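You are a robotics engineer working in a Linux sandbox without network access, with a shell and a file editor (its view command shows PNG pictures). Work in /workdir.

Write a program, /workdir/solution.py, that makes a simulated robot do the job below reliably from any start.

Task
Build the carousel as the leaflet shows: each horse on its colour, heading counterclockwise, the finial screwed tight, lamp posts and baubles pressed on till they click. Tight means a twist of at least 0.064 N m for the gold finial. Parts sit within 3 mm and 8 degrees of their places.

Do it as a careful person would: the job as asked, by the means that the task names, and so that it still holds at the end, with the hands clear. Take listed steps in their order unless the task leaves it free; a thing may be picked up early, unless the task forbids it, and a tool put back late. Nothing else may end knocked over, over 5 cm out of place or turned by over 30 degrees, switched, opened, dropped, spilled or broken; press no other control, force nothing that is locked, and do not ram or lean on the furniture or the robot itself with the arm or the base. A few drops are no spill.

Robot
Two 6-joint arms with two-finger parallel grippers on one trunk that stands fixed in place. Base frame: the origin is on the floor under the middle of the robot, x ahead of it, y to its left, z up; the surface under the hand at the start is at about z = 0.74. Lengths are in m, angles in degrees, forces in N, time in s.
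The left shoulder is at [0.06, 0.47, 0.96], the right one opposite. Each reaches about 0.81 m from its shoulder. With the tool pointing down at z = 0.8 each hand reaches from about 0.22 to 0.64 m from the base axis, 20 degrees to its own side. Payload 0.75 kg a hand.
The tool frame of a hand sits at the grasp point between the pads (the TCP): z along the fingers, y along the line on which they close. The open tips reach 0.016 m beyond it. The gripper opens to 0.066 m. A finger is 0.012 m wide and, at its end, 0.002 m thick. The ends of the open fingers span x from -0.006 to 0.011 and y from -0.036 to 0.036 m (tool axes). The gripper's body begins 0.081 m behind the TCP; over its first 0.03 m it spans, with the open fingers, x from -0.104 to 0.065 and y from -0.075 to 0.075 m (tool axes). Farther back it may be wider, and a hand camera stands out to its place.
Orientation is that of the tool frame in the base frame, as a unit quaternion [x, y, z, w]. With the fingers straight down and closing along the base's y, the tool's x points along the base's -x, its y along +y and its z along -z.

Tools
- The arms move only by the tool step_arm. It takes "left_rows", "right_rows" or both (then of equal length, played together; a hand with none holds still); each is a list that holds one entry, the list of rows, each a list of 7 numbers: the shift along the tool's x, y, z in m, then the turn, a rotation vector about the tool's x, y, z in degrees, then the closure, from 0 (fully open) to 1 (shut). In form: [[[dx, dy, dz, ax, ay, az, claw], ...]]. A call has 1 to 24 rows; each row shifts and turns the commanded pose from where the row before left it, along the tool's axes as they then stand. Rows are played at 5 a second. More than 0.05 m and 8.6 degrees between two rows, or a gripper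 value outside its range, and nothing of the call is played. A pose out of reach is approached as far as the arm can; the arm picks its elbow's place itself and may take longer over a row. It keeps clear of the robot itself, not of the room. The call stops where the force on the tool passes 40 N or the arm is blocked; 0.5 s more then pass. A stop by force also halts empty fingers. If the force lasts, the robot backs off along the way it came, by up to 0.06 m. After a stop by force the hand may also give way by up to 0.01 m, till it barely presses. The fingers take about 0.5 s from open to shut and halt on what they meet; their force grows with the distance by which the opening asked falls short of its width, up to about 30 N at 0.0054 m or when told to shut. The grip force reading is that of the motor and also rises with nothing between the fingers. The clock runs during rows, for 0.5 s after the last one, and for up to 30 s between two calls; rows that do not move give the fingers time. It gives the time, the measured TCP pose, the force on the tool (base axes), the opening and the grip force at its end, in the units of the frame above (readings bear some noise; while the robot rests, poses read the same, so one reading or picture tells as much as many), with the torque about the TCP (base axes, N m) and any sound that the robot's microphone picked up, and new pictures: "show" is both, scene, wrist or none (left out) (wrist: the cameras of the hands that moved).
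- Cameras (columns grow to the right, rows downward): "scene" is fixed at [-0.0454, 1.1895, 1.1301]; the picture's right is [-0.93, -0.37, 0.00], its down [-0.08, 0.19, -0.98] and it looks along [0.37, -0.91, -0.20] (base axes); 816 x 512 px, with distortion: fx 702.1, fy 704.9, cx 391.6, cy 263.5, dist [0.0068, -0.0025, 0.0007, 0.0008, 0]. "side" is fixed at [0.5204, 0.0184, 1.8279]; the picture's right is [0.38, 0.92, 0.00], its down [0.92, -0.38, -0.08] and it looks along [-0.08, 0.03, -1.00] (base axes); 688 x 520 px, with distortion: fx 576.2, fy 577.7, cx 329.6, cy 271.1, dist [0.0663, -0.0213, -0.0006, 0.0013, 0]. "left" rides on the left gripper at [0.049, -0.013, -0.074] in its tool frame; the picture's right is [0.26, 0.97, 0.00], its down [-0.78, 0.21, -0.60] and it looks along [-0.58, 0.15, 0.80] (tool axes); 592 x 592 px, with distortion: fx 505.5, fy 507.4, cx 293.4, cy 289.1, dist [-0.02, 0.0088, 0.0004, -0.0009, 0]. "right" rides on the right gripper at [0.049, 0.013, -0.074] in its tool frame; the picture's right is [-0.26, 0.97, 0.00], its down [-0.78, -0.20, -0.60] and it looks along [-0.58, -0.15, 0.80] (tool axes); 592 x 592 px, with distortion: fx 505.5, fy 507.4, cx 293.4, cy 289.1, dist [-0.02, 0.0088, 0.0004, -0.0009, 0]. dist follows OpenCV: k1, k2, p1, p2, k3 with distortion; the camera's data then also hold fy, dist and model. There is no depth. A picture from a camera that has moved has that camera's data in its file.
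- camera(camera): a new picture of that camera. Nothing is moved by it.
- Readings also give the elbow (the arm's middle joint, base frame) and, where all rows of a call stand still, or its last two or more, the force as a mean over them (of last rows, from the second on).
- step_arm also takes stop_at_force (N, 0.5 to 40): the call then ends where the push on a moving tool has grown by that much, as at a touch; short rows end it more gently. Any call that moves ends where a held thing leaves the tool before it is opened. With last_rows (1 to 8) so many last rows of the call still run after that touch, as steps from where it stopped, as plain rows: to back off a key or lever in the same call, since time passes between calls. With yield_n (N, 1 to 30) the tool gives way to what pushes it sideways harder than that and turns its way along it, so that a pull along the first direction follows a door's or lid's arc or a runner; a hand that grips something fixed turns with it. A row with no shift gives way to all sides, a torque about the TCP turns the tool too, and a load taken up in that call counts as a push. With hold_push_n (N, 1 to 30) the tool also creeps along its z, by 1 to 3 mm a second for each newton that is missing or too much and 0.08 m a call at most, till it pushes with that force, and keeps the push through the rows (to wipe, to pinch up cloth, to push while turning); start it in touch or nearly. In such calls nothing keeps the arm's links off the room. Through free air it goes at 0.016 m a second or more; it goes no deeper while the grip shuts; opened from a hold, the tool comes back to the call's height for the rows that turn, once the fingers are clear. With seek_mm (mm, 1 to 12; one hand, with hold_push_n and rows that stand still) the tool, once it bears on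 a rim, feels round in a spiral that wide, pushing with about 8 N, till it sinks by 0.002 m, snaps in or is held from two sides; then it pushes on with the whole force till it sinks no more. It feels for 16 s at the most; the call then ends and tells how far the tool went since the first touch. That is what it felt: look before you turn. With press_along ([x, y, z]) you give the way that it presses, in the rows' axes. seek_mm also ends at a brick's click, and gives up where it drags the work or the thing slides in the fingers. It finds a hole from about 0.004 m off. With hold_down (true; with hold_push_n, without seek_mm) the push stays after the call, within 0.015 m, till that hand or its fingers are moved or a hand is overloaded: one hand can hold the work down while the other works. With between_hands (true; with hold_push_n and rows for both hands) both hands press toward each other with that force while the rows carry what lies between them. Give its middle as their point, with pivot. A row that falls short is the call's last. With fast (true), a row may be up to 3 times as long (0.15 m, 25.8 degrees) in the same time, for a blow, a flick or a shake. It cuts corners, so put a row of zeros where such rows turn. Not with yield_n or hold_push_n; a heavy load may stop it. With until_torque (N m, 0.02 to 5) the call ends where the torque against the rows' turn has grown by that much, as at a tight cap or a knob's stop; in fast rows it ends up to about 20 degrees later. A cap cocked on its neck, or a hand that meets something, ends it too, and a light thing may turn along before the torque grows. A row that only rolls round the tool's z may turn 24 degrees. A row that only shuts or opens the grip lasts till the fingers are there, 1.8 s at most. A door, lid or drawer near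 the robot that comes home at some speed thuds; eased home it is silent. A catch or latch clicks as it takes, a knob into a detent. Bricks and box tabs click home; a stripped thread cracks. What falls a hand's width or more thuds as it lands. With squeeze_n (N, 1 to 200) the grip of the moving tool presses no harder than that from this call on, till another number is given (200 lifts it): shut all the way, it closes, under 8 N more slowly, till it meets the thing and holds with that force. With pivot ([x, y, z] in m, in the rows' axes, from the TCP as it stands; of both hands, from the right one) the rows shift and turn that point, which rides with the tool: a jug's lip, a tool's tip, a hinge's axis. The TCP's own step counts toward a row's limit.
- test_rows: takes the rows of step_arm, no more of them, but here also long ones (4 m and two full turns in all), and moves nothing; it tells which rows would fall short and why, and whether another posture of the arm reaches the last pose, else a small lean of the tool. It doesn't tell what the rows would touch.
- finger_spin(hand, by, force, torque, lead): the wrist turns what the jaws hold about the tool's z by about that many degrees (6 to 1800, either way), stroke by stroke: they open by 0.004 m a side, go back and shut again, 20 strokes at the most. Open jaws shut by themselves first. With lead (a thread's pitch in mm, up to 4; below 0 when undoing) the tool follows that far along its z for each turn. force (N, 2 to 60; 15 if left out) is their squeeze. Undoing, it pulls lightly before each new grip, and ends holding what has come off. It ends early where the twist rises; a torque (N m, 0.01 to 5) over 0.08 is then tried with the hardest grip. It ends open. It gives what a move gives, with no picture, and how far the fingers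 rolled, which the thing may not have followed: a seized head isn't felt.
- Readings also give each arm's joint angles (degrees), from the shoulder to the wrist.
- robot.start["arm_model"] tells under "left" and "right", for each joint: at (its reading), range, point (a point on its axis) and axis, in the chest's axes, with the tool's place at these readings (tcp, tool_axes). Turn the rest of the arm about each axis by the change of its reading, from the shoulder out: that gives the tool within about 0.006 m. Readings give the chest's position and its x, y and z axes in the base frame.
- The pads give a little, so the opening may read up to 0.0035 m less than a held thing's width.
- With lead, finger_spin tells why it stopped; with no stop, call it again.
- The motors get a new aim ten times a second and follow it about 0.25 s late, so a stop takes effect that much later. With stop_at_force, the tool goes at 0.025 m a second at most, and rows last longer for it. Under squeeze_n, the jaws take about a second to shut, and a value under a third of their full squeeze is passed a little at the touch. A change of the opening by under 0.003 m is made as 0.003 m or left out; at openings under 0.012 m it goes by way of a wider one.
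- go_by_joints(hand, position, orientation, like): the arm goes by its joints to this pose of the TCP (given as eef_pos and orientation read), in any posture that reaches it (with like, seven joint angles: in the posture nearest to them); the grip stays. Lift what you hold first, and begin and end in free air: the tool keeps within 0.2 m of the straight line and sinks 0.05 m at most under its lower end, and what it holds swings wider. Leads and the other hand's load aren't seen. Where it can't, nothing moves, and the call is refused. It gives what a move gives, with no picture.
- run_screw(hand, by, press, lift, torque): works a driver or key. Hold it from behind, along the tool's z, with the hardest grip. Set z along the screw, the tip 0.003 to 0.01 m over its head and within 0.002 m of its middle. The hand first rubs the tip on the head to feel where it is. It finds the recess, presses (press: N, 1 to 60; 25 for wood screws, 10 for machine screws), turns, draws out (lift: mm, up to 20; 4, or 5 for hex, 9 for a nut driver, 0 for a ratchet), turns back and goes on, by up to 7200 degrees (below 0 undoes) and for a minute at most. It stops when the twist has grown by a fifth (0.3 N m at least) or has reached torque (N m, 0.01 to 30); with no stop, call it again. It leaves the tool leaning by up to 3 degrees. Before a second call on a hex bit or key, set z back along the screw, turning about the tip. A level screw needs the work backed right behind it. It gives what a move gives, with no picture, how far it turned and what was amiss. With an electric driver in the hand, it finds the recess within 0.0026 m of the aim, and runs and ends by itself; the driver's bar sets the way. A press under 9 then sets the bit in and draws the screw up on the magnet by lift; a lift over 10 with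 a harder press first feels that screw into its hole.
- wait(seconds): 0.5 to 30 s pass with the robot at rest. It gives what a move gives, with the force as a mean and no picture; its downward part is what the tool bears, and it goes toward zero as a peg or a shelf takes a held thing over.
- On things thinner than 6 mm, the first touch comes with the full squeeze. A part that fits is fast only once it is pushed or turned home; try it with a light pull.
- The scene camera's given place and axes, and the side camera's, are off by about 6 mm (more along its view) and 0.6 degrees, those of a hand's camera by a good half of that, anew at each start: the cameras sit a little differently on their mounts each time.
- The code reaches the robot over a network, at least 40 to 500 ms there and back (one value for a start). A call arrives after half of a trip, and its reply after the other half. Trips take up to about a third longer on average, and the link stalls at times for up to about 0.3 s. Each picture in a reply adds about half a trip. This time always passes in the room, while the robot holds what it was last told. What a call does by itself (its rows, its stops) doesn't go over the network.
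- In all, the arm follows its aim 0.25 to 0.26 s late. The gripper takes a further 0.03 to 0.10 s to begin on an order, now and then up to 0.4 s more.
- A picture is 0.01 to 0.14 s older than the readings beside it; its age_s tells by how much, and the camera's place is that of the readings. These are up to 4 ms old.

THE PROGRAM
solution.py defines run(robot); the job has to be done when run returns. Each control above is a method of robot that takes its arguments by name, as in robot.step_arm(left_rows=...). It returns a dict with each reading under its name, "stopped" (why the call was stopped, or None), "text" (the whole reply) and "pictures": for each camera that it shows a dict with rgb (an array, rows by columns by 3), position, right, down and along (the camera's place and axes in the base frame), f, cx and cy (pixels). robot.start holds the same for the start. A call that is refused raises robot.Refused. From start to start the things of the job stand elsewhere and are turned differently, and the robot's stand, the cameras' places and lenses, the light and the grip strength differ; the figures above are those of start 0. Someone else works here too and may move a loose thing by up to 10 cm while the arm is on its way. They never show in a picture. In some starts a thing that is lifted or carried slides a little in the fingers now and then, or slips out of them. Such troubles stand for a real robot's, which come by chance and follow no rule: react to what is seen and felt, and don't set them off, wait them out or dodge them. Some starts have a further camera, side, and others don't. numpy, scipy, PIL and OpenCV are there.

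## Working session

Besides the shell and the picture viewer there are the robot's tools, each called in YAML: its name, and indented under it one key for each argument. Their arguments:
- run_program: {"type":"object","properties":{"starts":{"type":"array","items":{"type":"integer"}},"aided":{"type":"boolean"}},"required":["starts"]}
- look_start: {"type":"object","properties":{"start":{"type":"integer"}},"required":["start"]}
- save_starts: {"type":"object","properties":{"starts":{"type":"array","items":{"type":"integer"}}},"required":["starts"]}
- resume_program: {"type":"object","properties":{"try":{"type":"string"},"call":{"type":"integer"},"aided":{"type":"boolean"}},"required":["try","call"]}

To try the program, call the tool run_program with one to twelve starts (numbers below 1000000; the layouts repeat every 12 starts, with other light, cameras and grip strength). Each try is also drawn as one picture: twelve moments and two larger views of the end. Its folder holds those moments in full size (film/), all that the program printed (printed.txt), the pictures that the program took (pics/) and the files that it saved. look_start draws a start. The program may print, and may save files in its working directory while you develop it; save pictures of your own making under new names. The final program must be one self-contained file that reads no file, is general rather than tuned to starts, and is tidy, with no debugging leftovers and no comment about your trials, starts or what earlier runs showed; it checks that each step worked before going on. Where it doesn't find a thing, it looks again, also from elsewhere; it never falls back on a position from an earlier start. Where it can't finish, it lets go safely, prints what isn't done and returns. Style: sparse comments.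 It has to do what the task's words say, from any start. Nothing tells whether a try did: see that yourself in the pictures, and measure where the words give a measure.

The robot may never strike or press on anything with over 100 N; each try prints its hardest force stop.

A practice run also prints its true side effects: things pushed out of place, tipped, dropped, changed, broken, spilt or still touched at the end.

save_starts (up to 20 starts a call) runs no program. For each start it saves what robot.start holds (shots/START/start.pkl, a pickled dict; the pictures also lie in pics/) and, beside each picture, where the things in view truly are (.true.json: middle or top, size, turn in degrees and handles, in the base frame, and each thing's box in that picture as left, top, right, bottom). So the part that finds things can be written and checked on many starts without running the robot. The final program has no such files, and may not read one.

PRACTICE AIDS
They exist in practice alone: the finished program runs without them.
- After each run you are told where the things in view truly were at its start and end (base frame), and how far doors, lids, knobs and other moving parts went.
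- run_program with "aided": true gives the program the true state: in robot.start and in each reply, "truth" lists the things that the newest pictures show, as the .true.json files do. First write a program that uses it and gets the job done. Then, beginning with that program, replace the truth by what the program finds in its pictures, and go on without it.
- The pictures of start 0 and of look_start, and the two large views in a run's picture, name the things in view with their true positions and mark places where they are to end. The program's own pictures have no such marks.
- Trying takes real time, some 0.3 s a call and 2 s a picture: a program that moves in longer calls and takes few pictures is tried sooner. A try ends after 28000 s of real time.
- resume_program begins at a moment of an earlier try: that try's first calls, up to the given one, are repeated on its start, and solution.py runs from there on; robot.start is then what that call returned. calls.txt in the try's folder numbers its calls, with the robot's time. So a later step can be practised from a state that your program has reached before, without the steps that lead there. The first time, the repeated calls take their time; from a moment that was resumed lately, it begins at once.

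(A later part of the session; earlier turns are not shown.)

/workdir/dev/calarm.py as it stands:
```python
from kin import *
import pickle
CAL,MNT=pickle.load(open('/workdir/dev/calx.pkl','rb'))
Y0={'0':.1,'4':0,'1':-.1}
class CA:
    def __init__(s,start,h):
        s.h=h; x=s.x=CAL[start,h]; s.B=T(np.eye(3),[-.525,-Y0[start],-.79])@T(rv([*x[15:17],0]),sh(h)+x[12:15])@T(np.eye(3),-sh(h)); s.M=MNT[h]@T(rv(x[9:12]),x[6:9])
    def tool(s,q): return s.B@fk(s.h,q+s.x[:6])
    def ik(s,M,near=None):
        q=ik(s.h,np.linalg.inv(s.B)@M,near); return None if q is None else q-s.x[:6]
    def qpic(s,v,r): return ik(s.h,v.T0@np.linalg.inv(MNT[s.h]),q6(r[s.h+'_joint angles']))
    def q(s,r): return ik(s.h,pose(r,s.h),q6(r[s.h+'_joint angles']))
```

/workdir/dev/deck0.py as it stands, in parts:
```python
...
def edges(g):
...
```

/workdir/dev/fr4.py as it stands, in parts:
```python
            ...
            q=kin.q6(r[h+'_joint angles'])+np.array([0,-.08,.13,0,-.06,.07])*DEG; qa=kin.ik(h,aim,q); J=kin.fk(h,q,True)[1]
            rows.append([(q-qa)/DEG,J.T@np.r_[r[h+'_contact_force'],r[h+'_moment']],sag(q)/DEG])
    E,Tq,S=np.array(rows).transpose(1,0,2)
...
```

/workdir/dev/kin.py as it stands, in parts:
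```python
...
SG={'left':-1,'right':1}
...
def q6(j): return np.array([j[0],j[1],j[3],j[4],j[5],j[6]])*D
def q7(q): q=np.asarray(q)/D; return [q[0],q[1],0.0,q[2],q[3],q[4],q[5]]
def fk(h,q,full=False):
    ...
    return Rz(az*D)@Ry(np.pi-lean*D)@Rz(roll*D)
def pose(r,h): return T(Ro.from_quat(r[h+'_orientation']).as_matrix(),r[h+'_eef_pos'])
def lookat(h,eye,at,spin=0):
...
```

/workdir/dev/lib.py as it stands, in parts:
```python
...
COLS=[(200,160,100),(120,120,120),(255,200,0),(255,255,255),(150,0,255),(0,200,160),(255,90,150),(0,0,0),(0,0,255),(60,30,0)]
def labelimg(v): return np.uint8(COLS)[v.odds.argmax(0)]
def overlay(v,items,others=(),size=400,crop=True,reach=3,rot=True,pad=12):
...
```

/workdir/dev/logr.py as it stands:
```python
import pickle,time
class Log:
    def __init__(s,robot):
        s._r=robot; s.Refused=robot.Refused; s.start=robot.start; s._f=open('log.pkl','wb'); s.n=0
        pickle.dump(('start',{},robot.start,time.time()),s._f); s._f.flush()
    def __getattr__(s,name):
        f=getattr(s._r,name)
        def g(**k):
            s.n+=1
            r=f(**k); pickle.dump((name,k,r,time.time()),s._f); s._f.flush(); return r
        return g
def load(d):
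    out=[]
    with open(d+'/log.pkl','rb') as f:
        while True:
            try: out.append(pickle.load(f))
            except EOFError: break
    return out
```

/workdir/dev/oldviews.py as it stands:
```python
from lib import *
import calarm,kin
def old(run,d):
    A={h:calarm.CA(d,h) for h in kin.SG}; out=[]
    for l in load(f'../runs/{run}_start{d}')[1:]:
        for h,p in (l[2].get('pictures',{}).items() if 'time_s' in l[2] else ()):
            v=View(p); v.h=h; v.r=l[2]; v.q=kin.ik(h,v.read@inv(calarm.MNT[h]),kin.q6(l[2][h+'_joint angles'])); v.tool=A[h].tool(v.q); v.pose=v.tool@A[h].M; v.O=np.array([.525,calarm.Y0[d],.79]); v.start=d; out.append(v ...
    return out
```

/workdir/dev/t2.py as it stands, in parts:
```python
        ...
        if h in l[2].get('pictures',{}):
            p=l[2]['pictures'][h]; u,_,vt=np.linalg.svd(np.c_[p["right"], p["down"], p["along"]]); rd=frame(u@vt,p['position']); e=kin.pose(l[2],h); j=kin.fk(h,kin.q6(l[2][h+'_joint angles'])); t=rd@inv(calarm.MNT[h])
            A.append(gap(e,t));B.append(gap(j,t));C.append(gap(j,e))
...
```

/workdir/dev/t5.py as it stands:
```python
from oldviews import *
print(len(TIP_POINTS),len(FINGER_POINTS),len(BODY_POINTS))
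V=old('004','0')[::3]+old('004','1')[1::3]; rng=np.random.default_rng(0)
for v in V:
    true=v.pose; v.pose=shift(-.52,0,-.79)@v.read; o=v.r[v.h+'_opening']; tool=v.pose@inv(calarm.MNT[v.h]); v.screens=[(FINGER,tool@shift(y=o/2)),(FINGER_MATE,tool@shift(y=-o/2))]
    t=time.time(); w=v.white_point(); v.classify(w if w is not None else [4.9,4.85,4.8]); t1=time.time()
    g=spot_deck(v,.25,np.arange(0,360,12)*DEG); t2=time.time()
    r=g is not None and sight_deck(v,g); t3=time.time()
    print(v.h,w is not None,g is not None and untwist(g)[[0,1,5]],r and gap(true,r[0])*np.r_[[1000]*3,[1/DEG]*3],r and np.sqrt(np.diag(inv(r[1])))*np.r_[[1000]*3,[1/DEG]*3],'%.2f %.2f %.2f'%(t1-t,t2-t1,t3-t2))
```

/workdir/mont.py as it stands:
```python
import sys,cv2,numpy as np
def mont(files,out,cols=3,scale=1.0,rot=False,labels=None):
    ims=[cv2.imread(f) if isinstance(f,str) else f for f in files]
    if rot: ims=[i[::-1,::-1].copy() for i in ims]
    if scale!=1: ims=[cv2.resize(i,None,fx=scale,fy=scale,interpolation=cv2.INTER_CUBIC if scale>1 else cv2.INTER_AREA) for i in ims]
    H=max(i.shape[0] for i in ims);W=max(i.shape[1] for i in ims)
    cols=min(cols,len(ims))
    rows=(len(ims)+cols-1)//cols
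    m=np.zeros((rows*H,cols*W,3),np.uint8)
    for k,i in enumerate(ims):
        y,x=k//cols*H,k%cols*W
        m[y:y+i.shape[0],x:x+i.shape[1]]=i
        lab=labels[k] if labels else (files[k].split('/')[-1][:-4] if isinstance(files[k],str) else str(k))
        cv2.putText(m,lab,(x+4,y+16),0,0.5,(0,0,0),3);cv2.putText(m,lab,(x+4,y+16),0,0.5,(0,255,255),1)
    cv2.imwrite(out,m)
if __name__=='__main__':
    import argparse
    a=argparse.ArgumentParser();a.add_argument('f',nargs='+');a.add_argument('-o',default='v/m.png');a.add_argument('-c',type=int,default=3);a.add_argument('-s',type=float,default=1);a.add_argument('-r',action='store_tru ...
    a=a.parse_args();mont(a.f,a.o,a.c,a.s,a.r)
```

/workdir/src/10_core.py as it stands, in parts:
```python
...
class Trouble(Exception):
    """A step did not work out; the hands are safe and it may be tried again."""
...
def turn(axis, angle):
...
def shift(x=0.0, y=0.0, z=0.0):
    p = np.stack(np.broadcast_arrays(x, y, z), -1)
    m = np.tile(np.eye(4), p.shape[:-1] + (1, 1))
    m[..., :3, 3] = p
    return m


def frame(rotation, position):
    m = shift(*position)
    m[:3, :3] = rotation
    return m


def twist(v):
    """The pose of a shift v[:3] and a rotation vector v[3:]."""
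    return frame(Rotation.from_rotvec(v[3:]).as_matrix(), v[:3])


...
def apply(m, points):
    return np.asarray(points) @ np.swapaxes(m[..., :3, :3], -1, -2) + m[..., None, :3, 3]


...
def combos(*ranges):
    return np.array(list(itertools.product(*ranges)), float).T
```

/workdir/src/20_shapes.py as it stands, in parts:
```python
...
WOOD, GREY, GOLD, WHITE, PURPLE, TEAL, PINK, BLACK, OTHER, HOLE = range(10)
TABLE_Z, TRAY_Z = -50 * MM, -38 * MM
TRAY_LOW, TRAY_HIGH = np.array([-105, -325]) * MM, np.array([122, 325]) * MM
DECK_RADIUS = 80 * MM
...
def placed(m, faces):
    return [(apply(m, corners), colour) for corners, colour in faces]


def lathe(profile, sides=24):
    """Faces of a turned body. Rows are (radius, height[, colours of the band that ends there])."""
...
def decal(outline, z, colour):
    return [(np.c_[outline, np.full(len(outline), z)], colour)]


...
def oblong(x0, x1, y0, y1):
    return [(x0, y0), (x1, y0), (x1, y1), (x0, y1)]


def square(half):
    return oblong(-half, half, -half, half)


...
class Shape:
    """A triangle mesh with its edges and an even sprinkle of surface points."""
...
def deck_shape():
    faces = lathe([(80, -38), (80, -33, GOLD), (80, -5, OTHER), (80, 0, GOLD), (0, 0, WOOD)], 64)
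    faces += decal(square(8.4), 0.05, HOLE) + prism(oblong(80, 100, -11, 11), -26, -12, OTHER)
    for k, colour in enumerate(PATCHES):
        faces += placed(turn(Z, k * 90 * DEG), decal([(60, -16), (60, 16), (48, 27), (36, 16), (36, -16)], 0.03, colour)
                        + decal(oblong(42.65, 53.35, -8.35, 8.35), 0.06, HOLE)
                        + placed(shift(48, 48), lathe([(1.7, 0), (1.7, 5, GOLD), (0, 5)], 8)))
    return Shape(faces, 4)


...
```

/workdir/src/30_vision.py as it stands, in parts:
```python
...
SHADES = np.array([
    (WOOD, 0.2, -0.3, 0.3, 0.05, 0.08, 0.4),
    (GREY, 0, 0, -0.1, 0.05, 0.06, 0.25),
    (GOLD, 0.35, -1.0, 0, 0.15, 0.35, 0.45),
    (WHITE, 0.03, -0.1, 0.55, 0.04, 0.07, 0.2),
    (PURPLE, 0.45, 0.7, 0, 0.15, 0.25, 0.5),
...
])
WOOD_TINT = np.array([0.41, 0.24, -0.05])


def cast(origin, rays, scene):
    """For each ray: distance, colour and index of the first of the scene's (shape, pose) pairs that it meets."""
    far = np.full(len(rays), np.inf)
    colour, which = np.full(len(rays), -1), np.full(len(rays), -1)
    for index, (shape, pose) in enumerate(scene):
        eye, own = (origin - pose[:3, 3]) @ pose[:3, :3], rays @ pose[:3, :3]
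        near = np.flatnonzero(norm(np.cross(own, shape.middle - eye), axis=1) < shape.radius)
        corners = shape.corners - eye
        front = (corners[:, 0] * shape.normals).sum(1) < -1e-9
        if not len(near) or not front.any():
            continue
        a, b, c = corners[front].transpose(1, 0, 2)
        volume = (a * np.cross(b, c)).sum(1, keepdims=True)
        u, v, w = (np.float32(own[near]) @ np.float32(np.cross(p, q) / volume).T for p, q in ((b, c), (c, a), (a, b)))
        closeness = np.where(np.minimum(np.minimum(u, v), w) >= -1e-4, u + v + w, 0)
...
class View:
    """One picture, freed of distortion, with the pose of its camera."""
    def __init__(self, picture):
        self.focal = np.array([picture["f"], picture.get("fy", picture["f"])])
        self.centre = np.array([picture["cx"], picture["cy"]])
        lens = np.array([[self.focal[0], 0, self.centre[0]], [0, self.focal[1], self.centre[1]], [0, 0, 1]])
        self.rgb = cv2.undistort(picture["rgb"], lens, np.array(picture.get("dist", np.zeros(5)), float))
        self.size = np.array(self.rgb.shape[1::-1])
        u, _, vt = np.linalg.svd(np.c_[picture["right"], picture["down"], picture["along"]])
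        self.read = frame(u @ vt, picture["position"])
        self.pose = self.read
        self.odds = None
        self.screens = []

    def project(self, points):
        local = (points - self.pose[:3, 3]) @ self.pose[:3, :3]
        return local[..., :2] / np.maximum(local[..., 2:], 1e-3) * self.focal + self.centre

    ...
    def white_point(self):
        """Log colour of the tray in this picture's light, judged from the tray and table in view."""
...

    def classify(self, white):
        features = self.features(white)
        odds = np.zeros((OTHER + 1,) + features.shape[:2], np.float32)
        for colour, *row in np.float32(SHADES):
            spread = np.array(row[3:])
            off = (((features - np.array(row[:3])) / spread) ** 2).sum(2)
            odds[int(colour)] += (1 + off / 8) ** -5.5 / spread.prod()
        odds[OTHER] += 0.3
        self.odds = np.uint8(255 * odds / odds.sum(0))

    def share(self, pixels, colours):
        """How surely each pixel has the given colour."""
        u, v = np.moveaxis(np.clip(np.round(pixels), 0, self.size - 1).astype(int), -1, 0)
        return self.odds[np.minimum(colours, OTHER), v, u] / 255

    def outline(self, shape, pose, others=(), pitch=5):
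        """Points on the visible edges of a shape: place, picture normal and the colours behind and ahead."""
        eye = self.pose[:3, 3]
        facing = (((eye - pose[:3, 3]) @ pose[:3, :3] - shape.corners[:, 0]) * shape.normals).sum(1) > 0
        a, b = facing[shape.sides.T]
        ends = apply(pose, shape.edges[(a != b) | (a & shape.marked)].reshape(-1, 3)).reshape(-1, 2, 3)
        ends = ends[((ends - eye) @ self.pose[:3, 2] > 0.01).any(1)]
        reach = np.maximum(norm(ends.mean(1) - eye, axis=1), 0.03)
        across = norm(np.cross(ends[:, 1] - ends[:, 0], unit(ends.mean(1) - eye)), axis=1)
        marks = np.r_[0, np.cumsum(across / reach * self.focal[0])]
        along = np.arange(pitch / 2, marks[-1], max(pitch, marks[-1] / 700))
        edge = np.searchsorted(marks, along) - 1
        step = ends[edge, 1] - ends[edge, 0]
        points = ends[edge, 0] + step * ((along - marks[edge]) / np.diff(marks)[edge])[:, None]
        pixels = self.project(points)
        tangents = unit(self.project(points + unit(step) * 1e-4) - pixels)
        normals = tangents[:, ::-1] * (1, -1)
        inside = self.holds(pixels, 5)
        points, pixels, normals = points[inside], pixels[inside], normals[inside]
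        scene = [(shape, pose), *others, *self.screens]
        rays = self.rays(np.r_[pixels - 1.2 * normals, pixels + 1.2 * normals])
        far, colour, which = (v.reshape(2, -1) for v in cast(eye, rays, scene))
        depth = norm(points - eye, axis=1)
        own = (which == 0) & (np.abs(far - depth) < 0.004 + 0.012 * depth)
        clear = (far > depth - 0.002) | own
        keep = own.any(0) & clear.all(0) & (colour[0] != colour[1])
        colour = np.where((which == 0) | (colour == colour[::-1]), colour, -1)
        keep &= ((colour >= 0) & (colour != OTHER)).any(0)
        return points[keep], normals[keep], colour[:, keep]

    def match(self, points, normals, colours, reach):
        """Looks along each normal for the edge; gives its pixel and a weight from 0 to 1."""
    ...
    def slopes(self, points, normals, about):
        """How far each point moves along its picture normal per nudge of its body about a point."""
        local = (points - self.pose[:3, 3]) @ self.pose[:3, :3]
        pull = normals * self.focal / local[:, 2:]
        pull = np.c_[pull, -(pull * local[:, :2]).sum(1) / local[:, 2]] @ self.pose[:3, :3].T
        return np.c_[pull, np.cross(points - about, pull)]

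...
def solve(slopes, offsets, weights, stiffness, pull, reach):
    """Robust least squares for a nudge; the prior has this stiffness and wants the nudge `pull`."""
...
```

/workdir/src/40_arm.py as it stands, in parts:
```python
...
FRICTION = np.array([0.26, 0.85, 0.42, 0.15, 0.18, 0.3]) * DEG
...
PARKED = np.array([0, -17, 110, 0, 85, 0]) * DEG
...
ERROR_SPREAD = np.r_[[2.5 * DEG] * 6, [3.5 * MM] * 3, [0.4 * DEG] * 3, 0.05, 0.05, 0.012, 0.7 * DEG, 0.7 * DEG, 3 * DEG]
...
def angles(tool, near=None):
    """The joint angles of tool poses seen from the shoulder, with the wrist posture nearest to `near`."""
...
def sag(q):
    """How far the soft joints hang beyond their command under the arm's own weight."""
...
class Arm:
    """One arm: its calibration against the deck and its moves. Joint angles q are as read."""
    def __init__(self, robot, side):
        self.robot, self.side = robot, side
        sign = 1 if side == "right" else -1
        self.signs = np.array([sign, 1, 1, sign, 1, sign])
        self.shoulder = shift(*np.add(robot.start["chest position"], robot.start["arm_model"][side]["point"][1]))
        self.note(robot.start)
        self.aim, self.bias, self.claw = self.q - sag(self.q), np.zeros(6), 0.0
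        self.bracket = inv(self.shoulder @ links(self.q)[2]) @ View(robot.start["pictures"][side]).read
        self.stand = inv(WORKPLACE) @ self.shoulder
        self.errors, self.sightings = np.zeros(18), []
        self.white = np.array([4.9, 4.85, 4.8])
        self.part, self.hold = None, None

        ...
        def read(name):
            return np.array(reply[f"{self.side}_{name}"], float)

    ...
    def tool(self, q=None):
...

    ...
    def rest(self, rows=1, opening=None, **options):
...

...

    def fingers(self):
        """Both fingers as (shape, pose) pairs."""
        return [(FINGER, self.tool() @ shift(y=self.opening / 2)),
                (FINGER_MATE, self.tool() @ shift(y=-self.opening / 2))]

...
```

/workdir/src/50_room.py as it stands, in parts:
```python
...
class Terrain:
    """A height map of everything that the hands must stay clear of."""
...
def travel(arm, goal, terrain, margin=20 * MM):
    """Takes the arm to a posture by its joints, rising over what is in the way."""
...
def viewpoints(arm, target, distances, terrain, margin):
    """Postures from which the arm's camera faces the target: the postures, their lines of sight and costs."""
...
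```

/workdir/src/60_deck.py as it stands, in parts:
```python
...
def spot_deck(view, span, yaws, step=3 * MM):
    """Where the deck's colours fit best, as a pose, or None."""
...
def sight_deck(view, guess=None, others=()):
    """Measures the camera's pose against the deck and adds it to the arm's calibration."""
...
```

View /workdir/v/m.png

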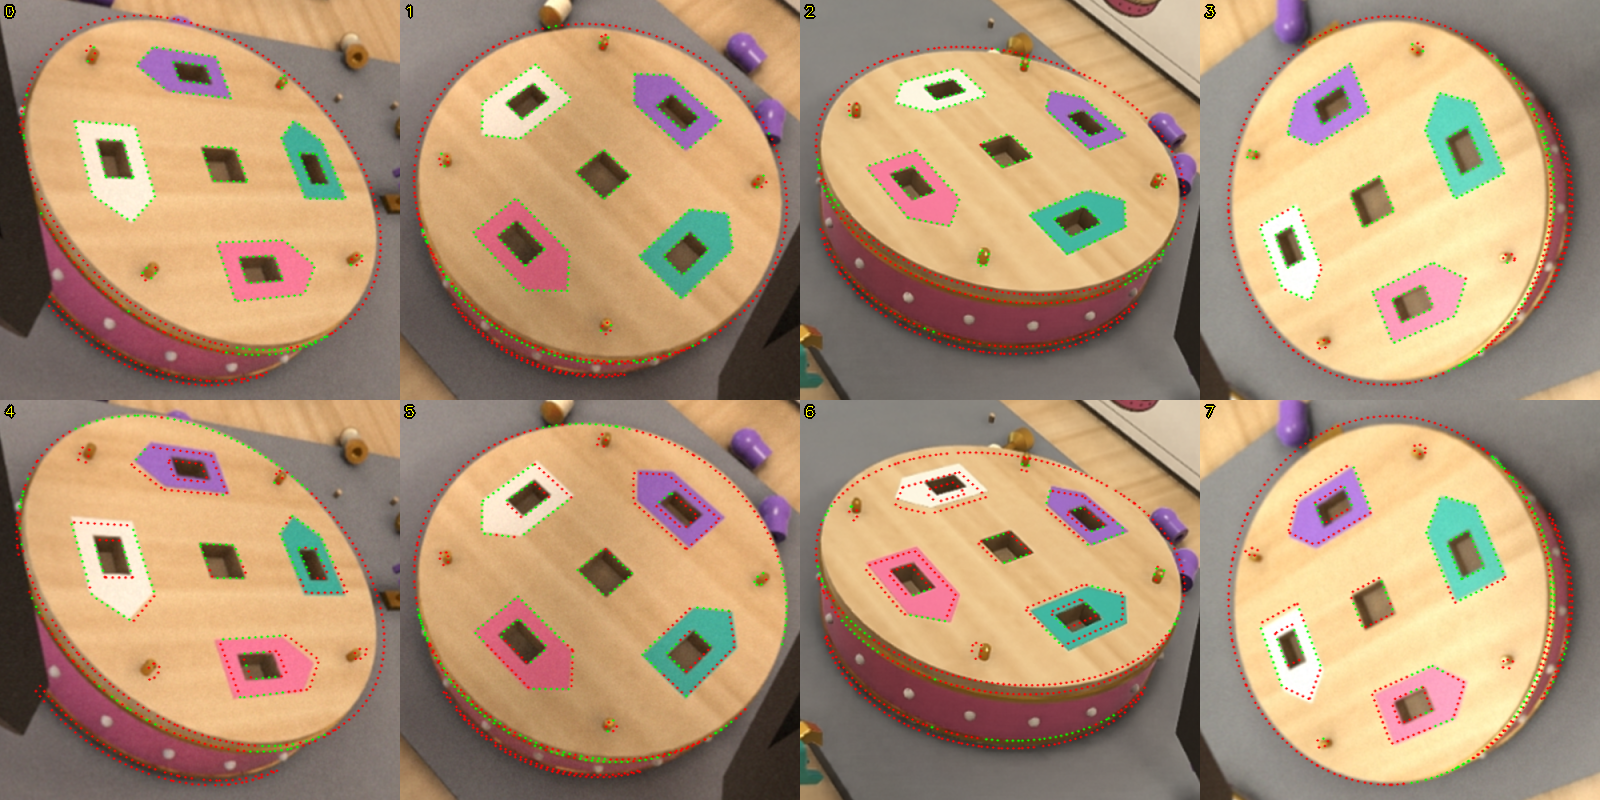

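```bash
cd /workdir/dev; rm -f ../v/m.png; cat > shapefit.py <<'EOF'
from lib import *
import lib,re
def build(src,vals,*a):
    g=dict(vars(lib)); it=dict(vals)
    exec(re.sub(r'<([\w.]+)>',lambda m:repr(float(it[m[1]])),src),g); return g['f'](*a)
def shapefit(src,items,iters=(4,3,2,2),free_pose=True,sig=1.0,pprior=None,others=lambda it:()):
    # items: [args, pose, views]; <7.0> or <7.0a> marks a fitted number
    names=list(dict.fromkeys(re.findall(r'<([\w.]+)>',src))); x0=np.array([float(re.sub('[a-z]','',n)) for n in names]); x=x0.copy(); n=len(x)
    for reach in iters:
        S={a:[build(src,zip(names,x+.03*e),*a) for e in np.eye(n+1,n,-1)] for a in {it[0] for it in items}}
        H=np.eye(n)/sig**2; g=(x0-x)/sig**2; back=[]; met=[]
        for it in items:
            a,pose,views=it[:3]; s=S[a][0]; E=s.edges; dE=[]
            for o in S[a][1:]:
                d1=o.edges-E; d2=o.edges[:,::-1]-E; dE.append(np.where((np.abs(d1).sum((1,2))<np.abs(d2).sum((1,2)))[:,None,None],d1,d2)/.03)
            dE=np.array(dE); A=[];b=[];W=[]; about=apply(pose,s.middle[None])[0]
            for v in views:
                p,nr,c=v.outline(s,pose,others(it),3)
                if len(p)<4: continue
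                f,w=v.match(p,nr,c,reach); l=apply(inv(pose),p); d=E[:,1]-E[:,0]
                t=np.clip(((l[:,None]-E[:,0])*d).sum(2)/(d*d).sum(1),0,1); k=norm(E[:,0]+t[...,None]*d-l[:,None],axis=2).argmin(1); t=t[np.arange(len(l)),k][:,None]
                mv=(dE[:,k,0]*(1-t)+dE[:,k,1]*t)@pose[:3,:3].T; sl=v.slopes(p,nr,about)
                A.append(np.c_[(mv*sl[:,:3]).sum(2).T,sl]); b.append(((f-v.project(p))*nr).sum(1)); W.append(w)
            if not A: back.append(None); continue
            A,b,W=map(np.concatenate,(A,b,W)); met.append((np.minimum(2*W,1)/(1+(b/1.2)**4)).mean()); W=W/(1+(b/(.5*reach))**2)**2/4
            N=A.T@(W[:,None]*A); r=A.T@(W*b); P,pull=pprior(it) if pprior else (np.diag(np.repeat([1/.003,1/.05],3)**2)*(1 if free_pose else 1e8),np.zeros(6))
            Np=inv(N[n:,n:]+P); rp=r[n:]+P@pull
            H+=N[:n,:n]-N[:n,n:]@Np@N[n:,:n]; g+=r[:n]-N[:n,n:]@Np@rp; back.append((Np,rp,N[n:,:n],about))
        dx=np.linalg.solve(H,g); x=x+dx
        for it,bk in zip(items,back):
            if bk: it[1]=shift(*bk[3])@twist(bk[0]@(bk[1]-bk[2]@dx))@shift(*-bk[3])@it[1]
        print('reach',reach,'met %.2f'%np.mean(met))
    sd=np.sqrt(np.diag(inv(H))); print('  '.join(f'{k}={v:.2f}({s:.2f})' for k,v,s in zip(names,x,sd)))
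    return lambda *a: build(src,zip(names,x),*a)
EOF
cat > t7.py <<'EOF'
from oldviews import *
from shapefit import *
V=old('004','0')[::3]+old('004','1')[1::3]+old('004','4')[1::3]
for v in V:
    o=v.r[v.h+'_opening']; v.screens=[(FINGER,v.tool@shift(y=o/2)),(FINGER_MATE,v.tool@shift(y=-o/2))]; v.classify(v.white_point())
src='''def f():
    faces = lathe([(<78.5a>, -<37.9>), (<78.5a>, -<35>, GOLD), (<77.5>, -<35>), (<77.5>, -<8>, PINK), (<78.5>, -<8>, GOLD), (<78.5>, -<5>), (<78>, -<5>), (<78>, 0, WOOD), (0, 0, WOOD)], 64)
    faces += decal(square(<8.4>), 0.05, HOLE)
    for k, colour in enumerate(PATCHES):
        faces += placed(turn(Z, k * 90 * DEG), decal([(<60>, -<16>), (<60>, <16a>), (48, <27>), (<36>, <16a>), (<36>, -<16>)], 0.03, colour)
                        + decal(oblong(<42.65>, <53.35>, -<8.35>, <8.35>), 0.06, HOLE)
                        + placed(shift(<48>, <48>), lathe([(<1.9>, 0), (<1.9>, <4.0>, GOLD), (<1.2>,<5.0a>), (0, <5.0a>)], 12)))
    (x0, y0), (x1, y1) = (-<105>,-<325>),(<123>,<325a>)
    faces += decal(oblong(x0, x1, y0, y1), -<38>, GREY)
    for x in (<5b>, -<60b>):
        faces += decal(oblong(x - 8.4, x + 8.4, -<295>-8.4, -<295>+8.4), .05-<38>, HOLE)
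        for y in (-<140>, -<225>):
            faces += decal(oblong(x - 5.35, x + 5.35, y - 8.35, y + 8.35), .05-<38>, HOLE)
    return Shape(faces, 40)
'''
items=[[(),np.eye(4),[v]] for v in V]
f=shapefit(src,items,(6,4,3,2,2),sig=2)
mont([overlay(V[i],[(f(),items[i][1])],size=800,crop=False) for i in (0,14)],'../v/m.png',2)
EOF
time python3 t7.py
```

```text
reach 6 met 0.67
reach 4 met 0.81
reach 3 met 0.82
reach 2 met 0.83
reach 2 met 0.83
78.5a=78.62(0.14)  37.9=35.33(0.23)  35=34.40(0.22)  77.5=77.20(0.13)  8=7.95(0.14)  78.5=78.87(0.12)  5=5.78(0.11)  78=77.51(0.11)  8.4=8.41(0.07)  60=59.84(0.09)  16=15.98(0.06)  16a=15.90(0.14)  27=26.95(0.13)  36=35.86(0.07)  42.65=42.52(0.08)  53.35=53.19(0.09)  8.35=8.32(0.06)  48=46.85(0.08)  1.9=1.89(0.06)  4.0=4.68(1.44)  1.2=1.72(0.24)  5.0a=5.33(0.33)  105=104.53(0.15)  325=327.74(0.86)  123=124.24(0.29)  325a=327.96(0.86)  38=38.04(0.19)  5b=4.32(0.21)  60b=59.96(0.23)  295=293.90(1.05)  140=138.92(0.22)  225=223.69(0.58)
real	0m36.475s
user	0m54.731s
sys	0m3.663s
```

View /workdir/v/m.png

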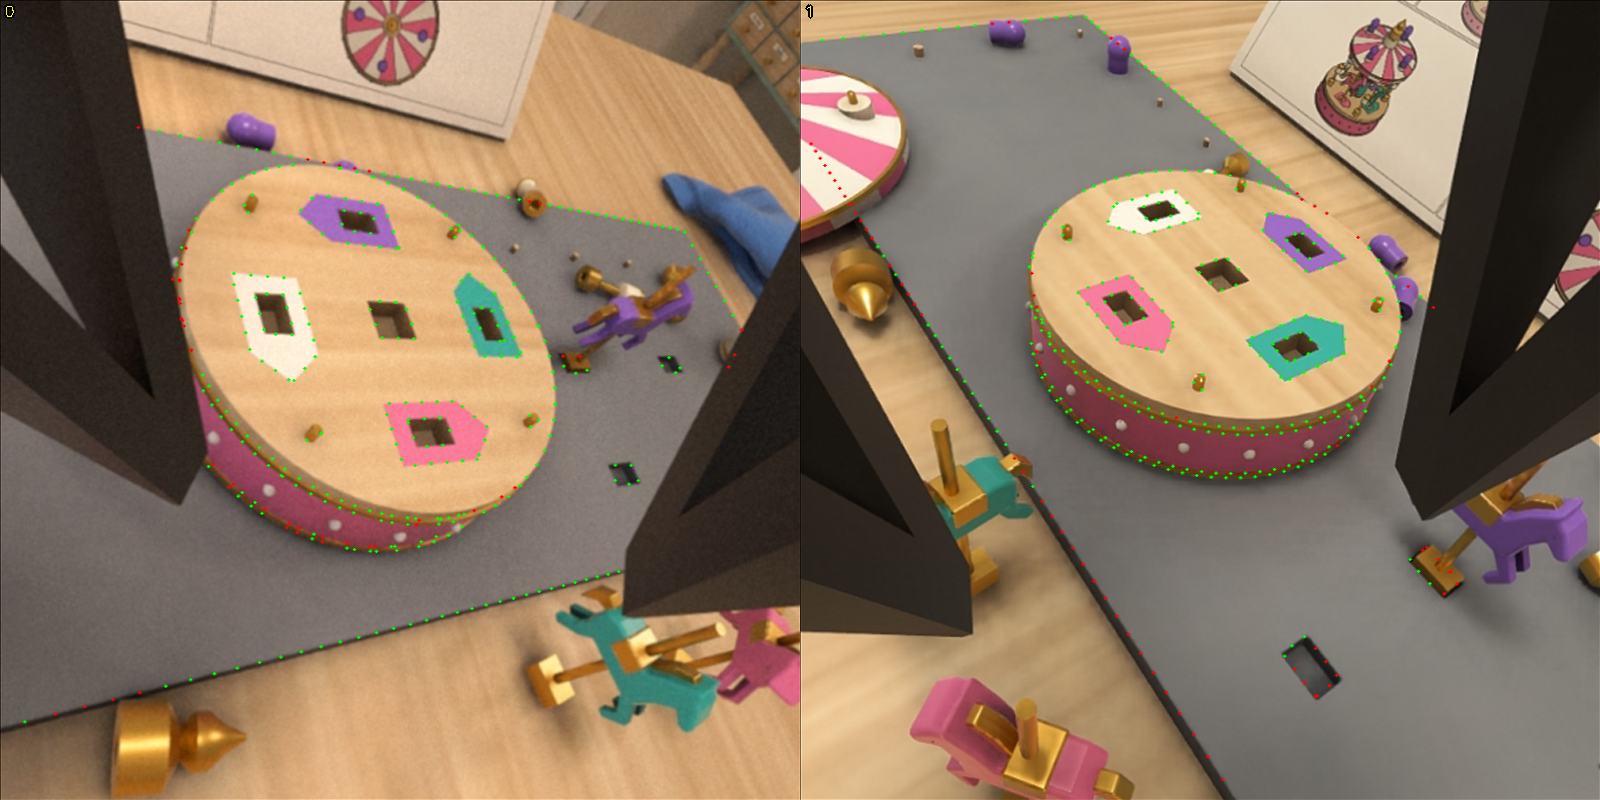

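```bash
cd /workdir; python3 - <<'EOF'
s=open('src/20_shapes.py').read()
s=s.replace("    faces = lathe([(80, -38), (80, -33, GOLD), (80, -5, OTHER), (80, 0, GOLD), (0, 0, WOOD)], 64)\n",
"    faces = lathe([(79, -38), (77.5, -8, OTHER), (79, -8), (79, -5.8), (77.8, -5.8), (77.8, 0), (0, 0, WOOD)], 64)\n")
s=s.replace("placed(shift(48, 48), lathe([(1.7, 0), (1.7, 5, GOLD), (0, 5)], 8))","placed(shift(47, 47), lathe([(1.9, 0), (1.9, 5.3, GOLD), (0, 5.3)], 12))")
s=s.replace("np.array([-105, -325]) * MM, np.array([122, 325]) * MM","np.array([-105, -329]) * MM, np.array([125, 329]) * MM")
open('src/20_shapes.py','w').write(s)
EOF
cd dev; python3 t5.py | cut -c1-120 | head -31
```

```text
76 116 409
left True [0.  0.1 0. ] [-0.18 -0.19  0.08  0.02 -0.05  0.04] [0.43 0.37 0.5  0.09 0.1  0.09] 0.18 0.33 0.09
left True [0.01 0.09 0.  ] [-0.05 -0.1  -0.07 -0.   -0.04  0.03] [0.58 0.61 0.74 0.12 0.12 0.11] 0.17 0.33 0.07
left True [0.  0.1 0. ] [-0.17  0.1  -0.26 -0.01 -0.07  0.03] [0.84 0.55 0.64 0.14 0.16 0.11] 0.16 0.32 0.08
left True [0.01 0.09 0.  ] [-0.03 -0.18 -0.23 -0.   -0.06 -0.02] [0.34 0.61 0.51 0.12 0.11 0.09] 0.15 0.33 0.08
left True [0.01 0.09 0.  ] [-0.38 -0.15 -0.5   0.   -0.08 -0.01] [0.31 0.48 0.42 0.11 0.11 0.08] 0.16 0.30 0.07
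left True [0.01 0.09 0.  ] [-0.28 -0.36 -0.43  0.09 -0.13  0.01] [0.43 0.57 0.42 0.13 0.12 0.08] 0.16 0.30 0.07
left True [0.  0.1 0. ] [-0.36 -0.07 -0.23 -0.01 -0.03  0.02] [0.42 0.4  0.52 0.09 0.1  0.1 ] 0.16 0.32 0.08
left True [0.   0.09 0.  ] [-0.05  0.24 -0.24  0.02 -0.08  0.02] [0.35 0.56 0.47 0.12 0.12 0.08] 0.16 0.33 0.08
right True [-0.01  0.1   0.  ] [ 0.1  -0.17  0.07  0.08 -0.04  0.05] [0.45 0.49 0.58 0.11 0.1  0.1 ] 0.17 0.32 0.08
right True [0.01 0.13 0.  ] [-0.32 -0.51 -0.44  0.15 -0.09 -0.08] [0.65 0.51 0.64 0.13 0.12 0.1 ] 0.16 0.32 0.08
right True [-0.02  0.09  0.  ] [ 0.37 -0.68 -0.65  0.08 -0.04  0.07] [0.54 0.52 0.64 0.1  0.1  0.12] 0.17 0.30 0.08
right True [0.01 0.12 0.  ] [-0.28 -0.47  0.04  0.09  0.02  0.07] [0.4  0.73 0.65 0.13 0.12 0.1 ] 0.17 0.33 0.08
right True [0.   0.11 0.  ] [-0.03 -0.04 -0.54  0.19 -0.09 -0.01] [0.41 0.33 0.48 0.1  0.09 0.09] 0.17 0.32 0.08
right True [0.01 0.11 0.  ] [ 0.07  0.03 -0.04  0.06 -0.04 -0.1 ] [0.35 0.39 0.35 0.13 0.1  0.07] 0.16 0.34 0.08
right True [-0.01  0.11  0.  ] [ 0.32 -0.51 -0.22  0.15 -0.03  0.07] [0.47 0.49 0.61 0.11 0.1  0.11] 0.17 0.34 0.08
left True [ 0.01 -0.11  0.  ] [ 0.12 -0.12 -0.5  -0.02 -0.05  0.  ] [0.57 0.58 0.7  0.12 0.12 0.11] 0.17 0.32 0.07
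left True [ 0.01 -0.12  0.  ] [-0.09 -0.02 -0.35 -0.04 -0.01  0.02] [0.69 0.62 0.81 0.11 0.13 0.13] 0.17 0.31 0.08
left True [ 0.01 -0.11  0.  ] [-0.11  0.04 -0.01 -0.03  0.02  0.02] [0.39 0.38 0.5  0.09 0.1  0.09] 0.16 0.32 0.08
left True [ 0.01 -0.11  0.  ] [ 0.11 -0.09 -0.24 -0.03 -0.03  0.01] [0.26 0.4  0.4  0.09 0.1  0.08] 0.16 0.33 0.08
left True [ 0.01 -0.11  0.  ] [-0.05 -0.03 -0.15 -0.05 -0.06  0.  ] [0.48 0.64 0.59 0.13 0.13 0.09] 0.16 0.32 0.08
left True [ 0.01 -0.1   0.  ] [-0.14  0.04  0.28  0.02 -0.02  0.03] [0.51 0.36 0.52 0.1  0.11 0.1 ] 0.17 0.33 0.08
left True [ 0.01 -0.11  0.  ] [-0.07  0.01 -0.18 -0.07  0.01  0.02] [0.58 0.43 0.71 0.11 0.11 0.11] 0.17 0.34 0.08
right True [-0.   -0.11  0.  ] [-0.25 -0.04 -0.9   0.17 -0.09 -0.02] [0.48 0.41 0.69 0.12 0.11 0.1 ] 0.17 0.33 0.08
right True [ 0.   -0.11  0.  ] [ 0.   -0.6  -0.85  0.13 -0.1   0.03] [0.42 0.6  0.64 0.14 0.12 0.1 ] 0.16 0.34 0.08
right True [ 0.01 -0.11  0.  ] [-0.35 -0.96 -0.92  0.24 -0.13  0.03] [0.83 0.58 0.4  0.16 0.21 0.08] 0.17 0.35 0.08
right True [-0.   -0.11  0.  ] [-0.08 -0.3  -0.55  0.06 -0.1   0.02] [0.52 0.72 0.54 0.15 0.15 0.09] 0.17 0.34 0.08
right True [ 0.   -0.11  0.  ] [-0.15 -0.43 -0.48  0.11 -0.08  0.01] [0.33 0.62 0.55 0.13 0.12 0.09] 0.17 0.33 0.08
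right True [-0.  -0.1  0. ] [-0.46 -0.78 -1.11  0.2  -0.13  0.01] [0.87 0.71 0.65 0.17 0.17 0.1 ] 0.16 0.33 0.08
right True [-0.  -0.1  0. ] [-0.35 -0.57 -0.58  0.21 -0.13 -0.04] [0.68 0.6  0.53 0.15 0.15 0.09] 0.17 0.32 0.07
right True [ 0.   -0.11  0.  ] [-0.08 -0.12 -0.72  0.19 -0.07  0.01] [0.63 0.35 0.57 0.13 0.13 0.1 ] 0.16 0.31 0.07
```

```bash
cd /workdir; python3 - <<'EOF'
s=open('src/30_vision.py').read()
s=s.replace('''WOOD_TINT = np.array([0.41, 0.24, -0.05])
''','''WOOD_TINT = np.array([0.41, 0.24, -0.05])
HUE_BINS, LIGHT_BINS = 0.2 * np.sinh(np.linspace(-3, 2.7, 50)), np.linspace(-2, 0.9, 26)


def colour_odds():
    """The odds of each colour for every bin of the three features."""
    features = combos(HUE_BINS, HUE_BINS, LIGHT_BINS).T
    odds = np.zeros((HOLE + 1, len(features)), np.float32)
    for colour, *row in SHADES:
        off = (((features - row[:3]) / row[3:]) ** 2).sum(1)
        odds[int(colour)] += (1 + off / 8) ** -5.5 / np.prod(row[3:])
    odds[OTHER] += 0.3
    return odds / odds.sum(0)


ODDS = colour_odds()
''')
a=s.index("    def classify(self, white):"); b=s.index("    def outline(")
s=s[:a]+'''    def classify(self, white):
        bins = [np.searchsorted((edges[1:] + edges[:-1]) / 2, feature)
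                for edges, feature in zip((HUE_BINS, HUE_BINS, LIGHT_BINS), np.moveaxis(self.features(white), 2, 0))]
        self.shades = np.uint16((bins[0] * len(HUE_BINS) + bins[1]) * len(LIGHT_BINS) + bins[2])

    def index(self, pixels):
        index = np.clip(pixels + 0.5, 0, self.size - 1).astype(int)
        return index[..., 1], index[..., 0]

    def share(self, pixels, colours):
        """How surely each pixel has the given colour."""
        return ODDS[colours, self.shades[self.index(pixels)]]

'''+s[b:]
s=s.replace("        self.odds = None\n","        self.shades = None\n")
open('src/30_vision.py','w').write(s)
s=open('src/40_arm.py').read()
a=s.index("    def fingers(self):")
s=s[:a]+'''    def locate(self, view):
        """Gives a view of this arm its camera's pose and the fingers that stand in it."""
        tool = self.tool(view.q)
        view.pose = tool @ self.mount
        view.screens = [(FINGER, tool @ shift(y=view.opening / 2)), (FINGER_MATE, tool @ shift(y=-view.opening / 2))]

    def look(self):
        self.rest(show="wrist")
        view = View(self.reply["pictures"][self.side])
        view.arm, view.q, view.opening = self, self.q, self.opening
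        self.locate(view)
        white = view.white_point()
        self.white = self.white if white is None else white
        view.classify(self.white)
        return view
'''
open('src/40_arm.py','w').write(s)
s=open('dev/lib.py').read()
s=s.replace("v.odds.argmax(0)","ODDS.argmax(0)[v.shades]")
open('dev/lib.py','w').write(s)
EOF
cat > src/70_bench.py <<'EOF'

# ---------------------------------------------------------------- the bench as the robot knows it

DOWN = np.array([0, 0, -1.0])


class Bench:
    """Both arms, the parts and the fixed things around them."""

    def __init__(self, robot):
        self.robot = robot
        self.arms = [Arm(robot, side) for side in ("left", "right")]
        self.views = []
        self.parts = []
        self.scenery = np.float32(np.maximum(0.06, TABLE_Z + 1.9 * (FLOOR_PLAN[..., 0] - 0.15)))

    def terrain(self, *without):
        return Terrain(self.scenery, [(p.shape, p.pose) for p in self.parts if p not in without and p.pose is not None])

    def other(self, arm):
        return self.arms[arm is self.arms[0]]

    def park(self, arm):
        if np.abs(arm.q - PARKED).max() > 6 * DEG:
            travel(arm, PARKED, self.terrain())

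    def look_at(self, arm, target, distance, sight=DOWN, margin=0.03):
        """Takes a picture of a point, from as near to this line of sight as the arm can."""
        self.park(self.other(arm))
        terrain = self.terrain()
        q, sights, cost = viewpoints(arm, target, distance * np.array([0.85, 1, 1.15]), terrain, margin)
        if not len(q):
            raise Trouble(f"the {arm.side} camera cannot be brought there")
        travel(arm, q[np.argmin(cost + 8 * norm(sights - sight, axis=1) ** 2 + 0.2 * norm(q - arm.q, axis=1))], terrain)
        return arm.look()

    def find_deck(self, arm):
        for target in ((0, 0, 0), (0, 0.15, 0), (0, -0.15, 0), (-0.12, 0, 0), (-0.12, 0.25, 0), (-0.12, -0.25, 0)):
            view = self.look_at(arm, np.array(target), 0.34, margin=0.07)
            guess = spot_deck(view, 0.3, np.arange(0, 360, 10) * DEG)
            sighting = guess is not None and sight_deck(view, guess)
            if sighting:
                arm.stand = inv(guess) @ arm.stand
                arm.calibrate(view.q, *sighting)
                self.views.append(view)
                return
        raise Trouble("the carousel's deck is not to be seen")

    def calibrate(self, arm, count=10):
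        """Looks at the deck from postures that differ as much as they can."""
        self.find_deck(arm)
        terrain, visited = self.terrain(), [arm.q]
        while len(arm.sightings) < count:
            if len(visited) > 2 * count:
                raise Trouble("the deck is not seen well enough")
            margin = 0.06 if len(arm.sightings) < 4 else 0.025
            q, sights, cost = viewpoints(arm, np.zeros(3), (0.17, 0.22, 0.28, 0.34), terrain, margin)
            novelty = norm((q[:, None] - visited) * (3, 2, 1.5, 1, 1, 0.8), axis=2).min(1)
            visited.append(q[np.argmax(novelty - 0.3 * cost - 0.12 * norm(q - arm.q, axis=1) - 9 * (sights[:, 2] > -0.55))])
            travel(arm, visited[-1], terrain)
            view = arm.look()
            guess = spot_deck(view, 0.07, np.arange(-8, 9, 4) * DEG)
            sighting = guess is not None and sight_deck(view, guess)
            if sighting:
                arm.calibrate(view.q, *sighting)
                self.views.append(view)

    def sweep(self, arm):
        """Pictures of this arm's half of the bench."""
        side = -arm.signs[0]
        for x, y in ((0.13, 0.02), (0.1, 0.17), (0.1, 0.34), (-0.04, 0.37), (-0.19, 0.3), (-0.03, 0.2), (-0.19, 0.13),
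                     (-0.17, -0.02)):
            self.views.append(self.look_at(arm, np.array([x, side * y, TRAY_Z]), 0.3))
EOF
cat > solution.py <<'EOF'
import sys; sys.path.insert(0,'/workdir/dev')
from lib import *
from logr import Log
def run(robot):
    robot=Log(robot); b=Bench(robot); t=time.process_time()
    for a in b.arms:
        b.calibrate(a); b.sweep(a)
    pickle.dump([(a.stand,a.bracket,a.errors,a.sightings) for a in b.arms],open('cal.pkl','wb'))
    print('cpu',time.process_time()-t,[len(a.sightings) for a in b.arms],len(b.views))
EOF
cat > dev/mock.py <<'EOF'
from lib import *
import kin
class Refused(Exception): pass
class Mock:
    """kinematics only; pictures painted from the model"""
    Refused=Refused
    def __init__(s,start=0,y0=.1,items=()):
        s.start=pickle.load(open(f'/workdir/shots/{start}/start.pkl','rb')); s.q={h:kin.q6(s.start[h+'_joint angles']) for h in kin.SG}
        s.aim={h:kin.fk(h,s.q[h]) for h in kin.SG}; s.o={h:.066 for h in kin.SG}; s.W=shift(.525,y0,.79); s.items=list(items); s.n=0
        s.M={h:inv(kin.pose(s.start,h))@View(s.start['pictures'][h]).read for h in kin.SG}
    def paint(s,h):
        p=dict(s.start['pictures'][h]); C=kin.fk(h,s.q[h])@s.M[h]; p.update(position=C[:3,3],right=C[:3,0],down=C[:3,1],along=C[:3,2],dist=np.zeros(5)); v=View(p); v.pose=inv(s.W)@C
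        rgb=np.uint8([(200,160,115),(133,127,120),(200,140,40),(240,230,205),(150,90,200),(50,160,140),(230,90,140),(35,35,35),(150,70,100),(50,40,30)])
        im=np.zeros((592,592,3),np.uint8); im[:]=rgb[0]
        for sh,po in [(TRAY,np.eye(4)),(DECK,np.eye(4))]+s.items:
            c=apply(po,sh.corners.reshape(-1,3)).reshape(-1,3,3); f=((v.pose[:3,3]-c[:,0])*(sh.normals@po[:3,:3].T)).sum(1)>0
            f&=((c-v.pose[:3,3])@v.pose[:3,2]).min(1)>.01
            for t,k in zip(v.project(c[f]),sh.colours[f]): cv2.fillConvexPoly(im,np.int32(np.round(t*16)),rgb[k].tolist(),8,4)
        p['rgb']=cv2.GaussianBlur(im,(0,0),.8); return p
    def reply(s,show=()):
        s.n+=1; r=dict(stopped=None,text='',time_s=s.n,pictures={h:s.paint(h) for h in show})
        for h in kin.SG:
            M=kin.fk(h,s.q[h]); r.update({h+'_eef_pos':M[:3,3],h+'_orientation':Rotation.from_matrix(M[:3,:3]).as_quat(),h+'_joint angles':kin.q7(s.q[h]),h+'_contact_force':[0,0,0],h+'_moment':[0,0,0],h+'_opening':s.o[h],h+'_grip_force':0})
        return r
    def follow(s,h,near):
        g=np.array([1,1,1,1,1,1.]); g[[0,3,5]]=kin.SG[h]; a=angles(inv(shift(*kin.sh(h)))@s.aim[h],near*g); c=a+sag(a)
        s.q[h]=np.clip(s.q[h]*g,c-FRICTION,c+FRICTION)*g
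    def go_by_joints(s,hand,position,orientation,like):
        s.aim[hand]=frame(Rotation.from_quat(orientation).as_matrix(),position); s.follow(hand,kin.q6(like)); return s.reply()
    def step_arm(s,show=None,**k):
        hs=[h for h in kin.SG if h+'_rows' in k]
        for h in hs:
            rows=k[h+'_rows'][0]; assert 1<=len(rows)<=24
            for r in rows:
                assert norm(r[:3])<=.05 and norm(r[3:6])<=8.6 and 0<=r[6]<=1,r
                s.aim[h]=s.aim[h]@twist(np.r_[r[:3],np.array(r[3:6])*DEG]); s.follow(h,s.q[h]); s.o[h]=.066*(1-r[6])
        return s.reply(hs if show=='wrist' else ())
EOF
cd dev; cat > t8.py <<'EOF'
from mock import *
m=Mock(0,.1); b=Bench(m); t=time.time()
for a in b.arms: b.calibrate(a); b.sweep(a); print(a.errors/ERROR_SPREAD,time.time()-t,m.n)
for v in b.views: print(v.arm.side,v.q/DEG,v.pose[:3,3],v.pose[:3,2])
EOF
python3 t8.py
```

```text
[ 0.01 -0.09  0.01  0.    0.   -0.   -0.03  0.07  0.39  0.12  0.04  0.03  0.02 -0.03  0.08  0.24  0.29  0.01] 6.570443153381348 38
[ 0.   -0.05  0.02  0.   -0.   -0.01  0.    0.03  0.4   0.09 -0.04 -0.03  0.03 -0.02  0.11 -0.22  0.17  0.  ] 11.126470565795898 77
left [ -45.97   39.75   51.11  -10.1    54.4  -132.65] [-0.04 -0.02  0.29] [ 0.14  0.07 -0.99]
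left [-26.39  -1.3  132.73  12.13 -15.7  139.99] [-0.09  0.21  0.25] [ 0.25 -0.63 -0.73]
left [-72.24  35.33  76.07  70.27  65.33 137.16] [-0.18 -0.14  0.25] [ 0.54  0.42 -0.73]
left [-18.26  48.56  31.73  -8.04 101.14 100.3 ] [0.07 0.23 0.24] [-0.21 -0.67 -0.71]
left [ -27.     11.05  120.25 -109.02   31.22  -22.21] [-0.1   0.09  0.24] [ 0.37 -0.33 -0.87]
left [ -35.7    -3.3   135.7    58.26  -25.85 -164.3 ] [-0.22  0.09  0.25] [ 0.63 -0.25 -0.73]
left [-50.36   2.3  115.12  22.09  50.2   -2.7 ] [-0.23  0.14  0.2 ] [ 0.69 -0.42 -0.59]
left [-65.36  56.67  40.12  42.24 111.27   0.4 ] [-0.21 -0.04  0.18] [ 0.76  0.16 -0.64]
left [  -6.8    25.74   89.26  -57.84   46.64 -151.85] [0.08 0.25 0.22] [-0.24 -0.73 -0.64]
left [-59.14  16.38 119.16 -59.78 -30.44 -77.67] [-0.19 -0.03  0.2 ] [ 0.68  0.1  -0.73]
left [ -27.22   53.79   38.45  -22.08   58.26 -110.43] [0.09 0.   0.21] [ 0.14  0.07 -0.99]
left [  -8.94   41.27   53.32  -30.66   64.32 -120.58] [0.14 0.19 0.26] [-0.13 -0.08 -0.99]
left [   9.11   41.26   53.34  -35.04   74.16 -104.42] [0.14 0.36 0.26] [-0.13 -0.08 -0.99]
left [ 14.02  24.99  72.82 -35.04  91.83 -74.03] [0.01 0.37 0.3 ] [-0.15 -0.01 -0.99]
left [  1.72   3.86 103.44 -30.21  93.15 -54.32] [-0.14  0.28  0.3 ] [-0.14  0.07 -0.99]
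left [ -7.77   9.39  96.2  -37.7   72.93 -56.76] [-0.08  0.2   0.3 ] [ 0.16 -0.01 -0.99]
left [-23.45  11.34 102.34 -37.34  74.7  -70.48] [-0.15  0.11  0.26] [-0.14  0.07 -0.99]
left [-40.33  12.66  91.56 -37.34  72.46 -59.69] [-0.22  0.01  0.3 ] [ 0.13 -0.08 -0.99]
right [ 45.79  39.72  50.96  10.2   54.6  132.47] [-0.04  0.02  0.29] [ 0.14 -0.07 -0.99]
right [  74.49   40.23   66.38  -69.79   42.44 -153.24] [-0.23  0.03  0.25] [ 0.68 -0.09 -0.73]
right [ 43.44  43.37  40.98   2.07  88.01 -46.41] [-0.07 -0.23  0.24] [ 0.2   0.67 -0.72]
right [35.81 24.25 94.92 80.14 47.67 13.19] [-0.14 -0.18  0.25] [ 0.42  0.54 -0.73]
right [  52.22   18.68  104.13 -103.84   20.48  -35.15] [-0.09 -0.21  0.25] [ 0.26  0.63 -0.73]
right [58.85 26.37 79.44  0.5  52.12 28.64] [-0.24 -0.13  0.2 ] [ 0.71  0.39 -0.59]
right [ 75.18  53.2   39.54 -41.52  55.22 149.7 ] [-0.25  0.08  0.22] [ 0.74 -0.24 -0.63]
right [24.91 55.8  37.43 63.72 93.1  24.77] [-0.03 -0.23  0.25] [ 0.1   0.68 -0.73]
right [  48.78   25.76   78.6   -29.23   30.4  -111.88] [-0.03 -0.18  0.29] [ 0.09  0.53 -0.84]
right [ 71.77  32.3   81.16 -71.31  64.39 -44.98] [-0.18 -0.14  0.25] [ 0.54  0.42 -0.73]
right [  53.97   42.9    61.57  -59.22   25.18 -142.3 ] [-0.04 -0.05  0.26] [ 0.49  0.1  -0.87]
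right [  48.72   51.59   49.71  -47.35   51.52 -139.72] [ 0.04 -0.13  0.21] [ 0.25 -0.16 -0.96]
right [  32.95   50.96   43.88  -33.68   70.49 -139.73] [ 0.12 -0.3   0.21] [-0.07 -0.14 -0.99]
right [  38.56   32.96   59.31  -35.55   93.1  -111.65] [ 0.01 -0.34  0.3 ] [-0.13 -0.09 -0.99]
right [ 57.2   21.99  77.31 -31.85  97.64 -92.25] [-0.14 -0.27  0.3 ] [-0.13 -0.09 -0.99]
right [ 51.35  30.36  63.74 -35.98  81.54 -94.51] [-0.06 -0.24  0.3 ] [ 0.08  0.13 -0.99]
right [ 71.62  26.92  69.43 -35.23  91.54 -76.79] [-0.22 -0.17  0.3 ] [ 0.08  0.13 -0.99]
right [  67.77   44.88   55.13  -26.79   53.19 -131.09] [-0.15 -0.01  0.21] [-0.07  0.13 -0.99]
```

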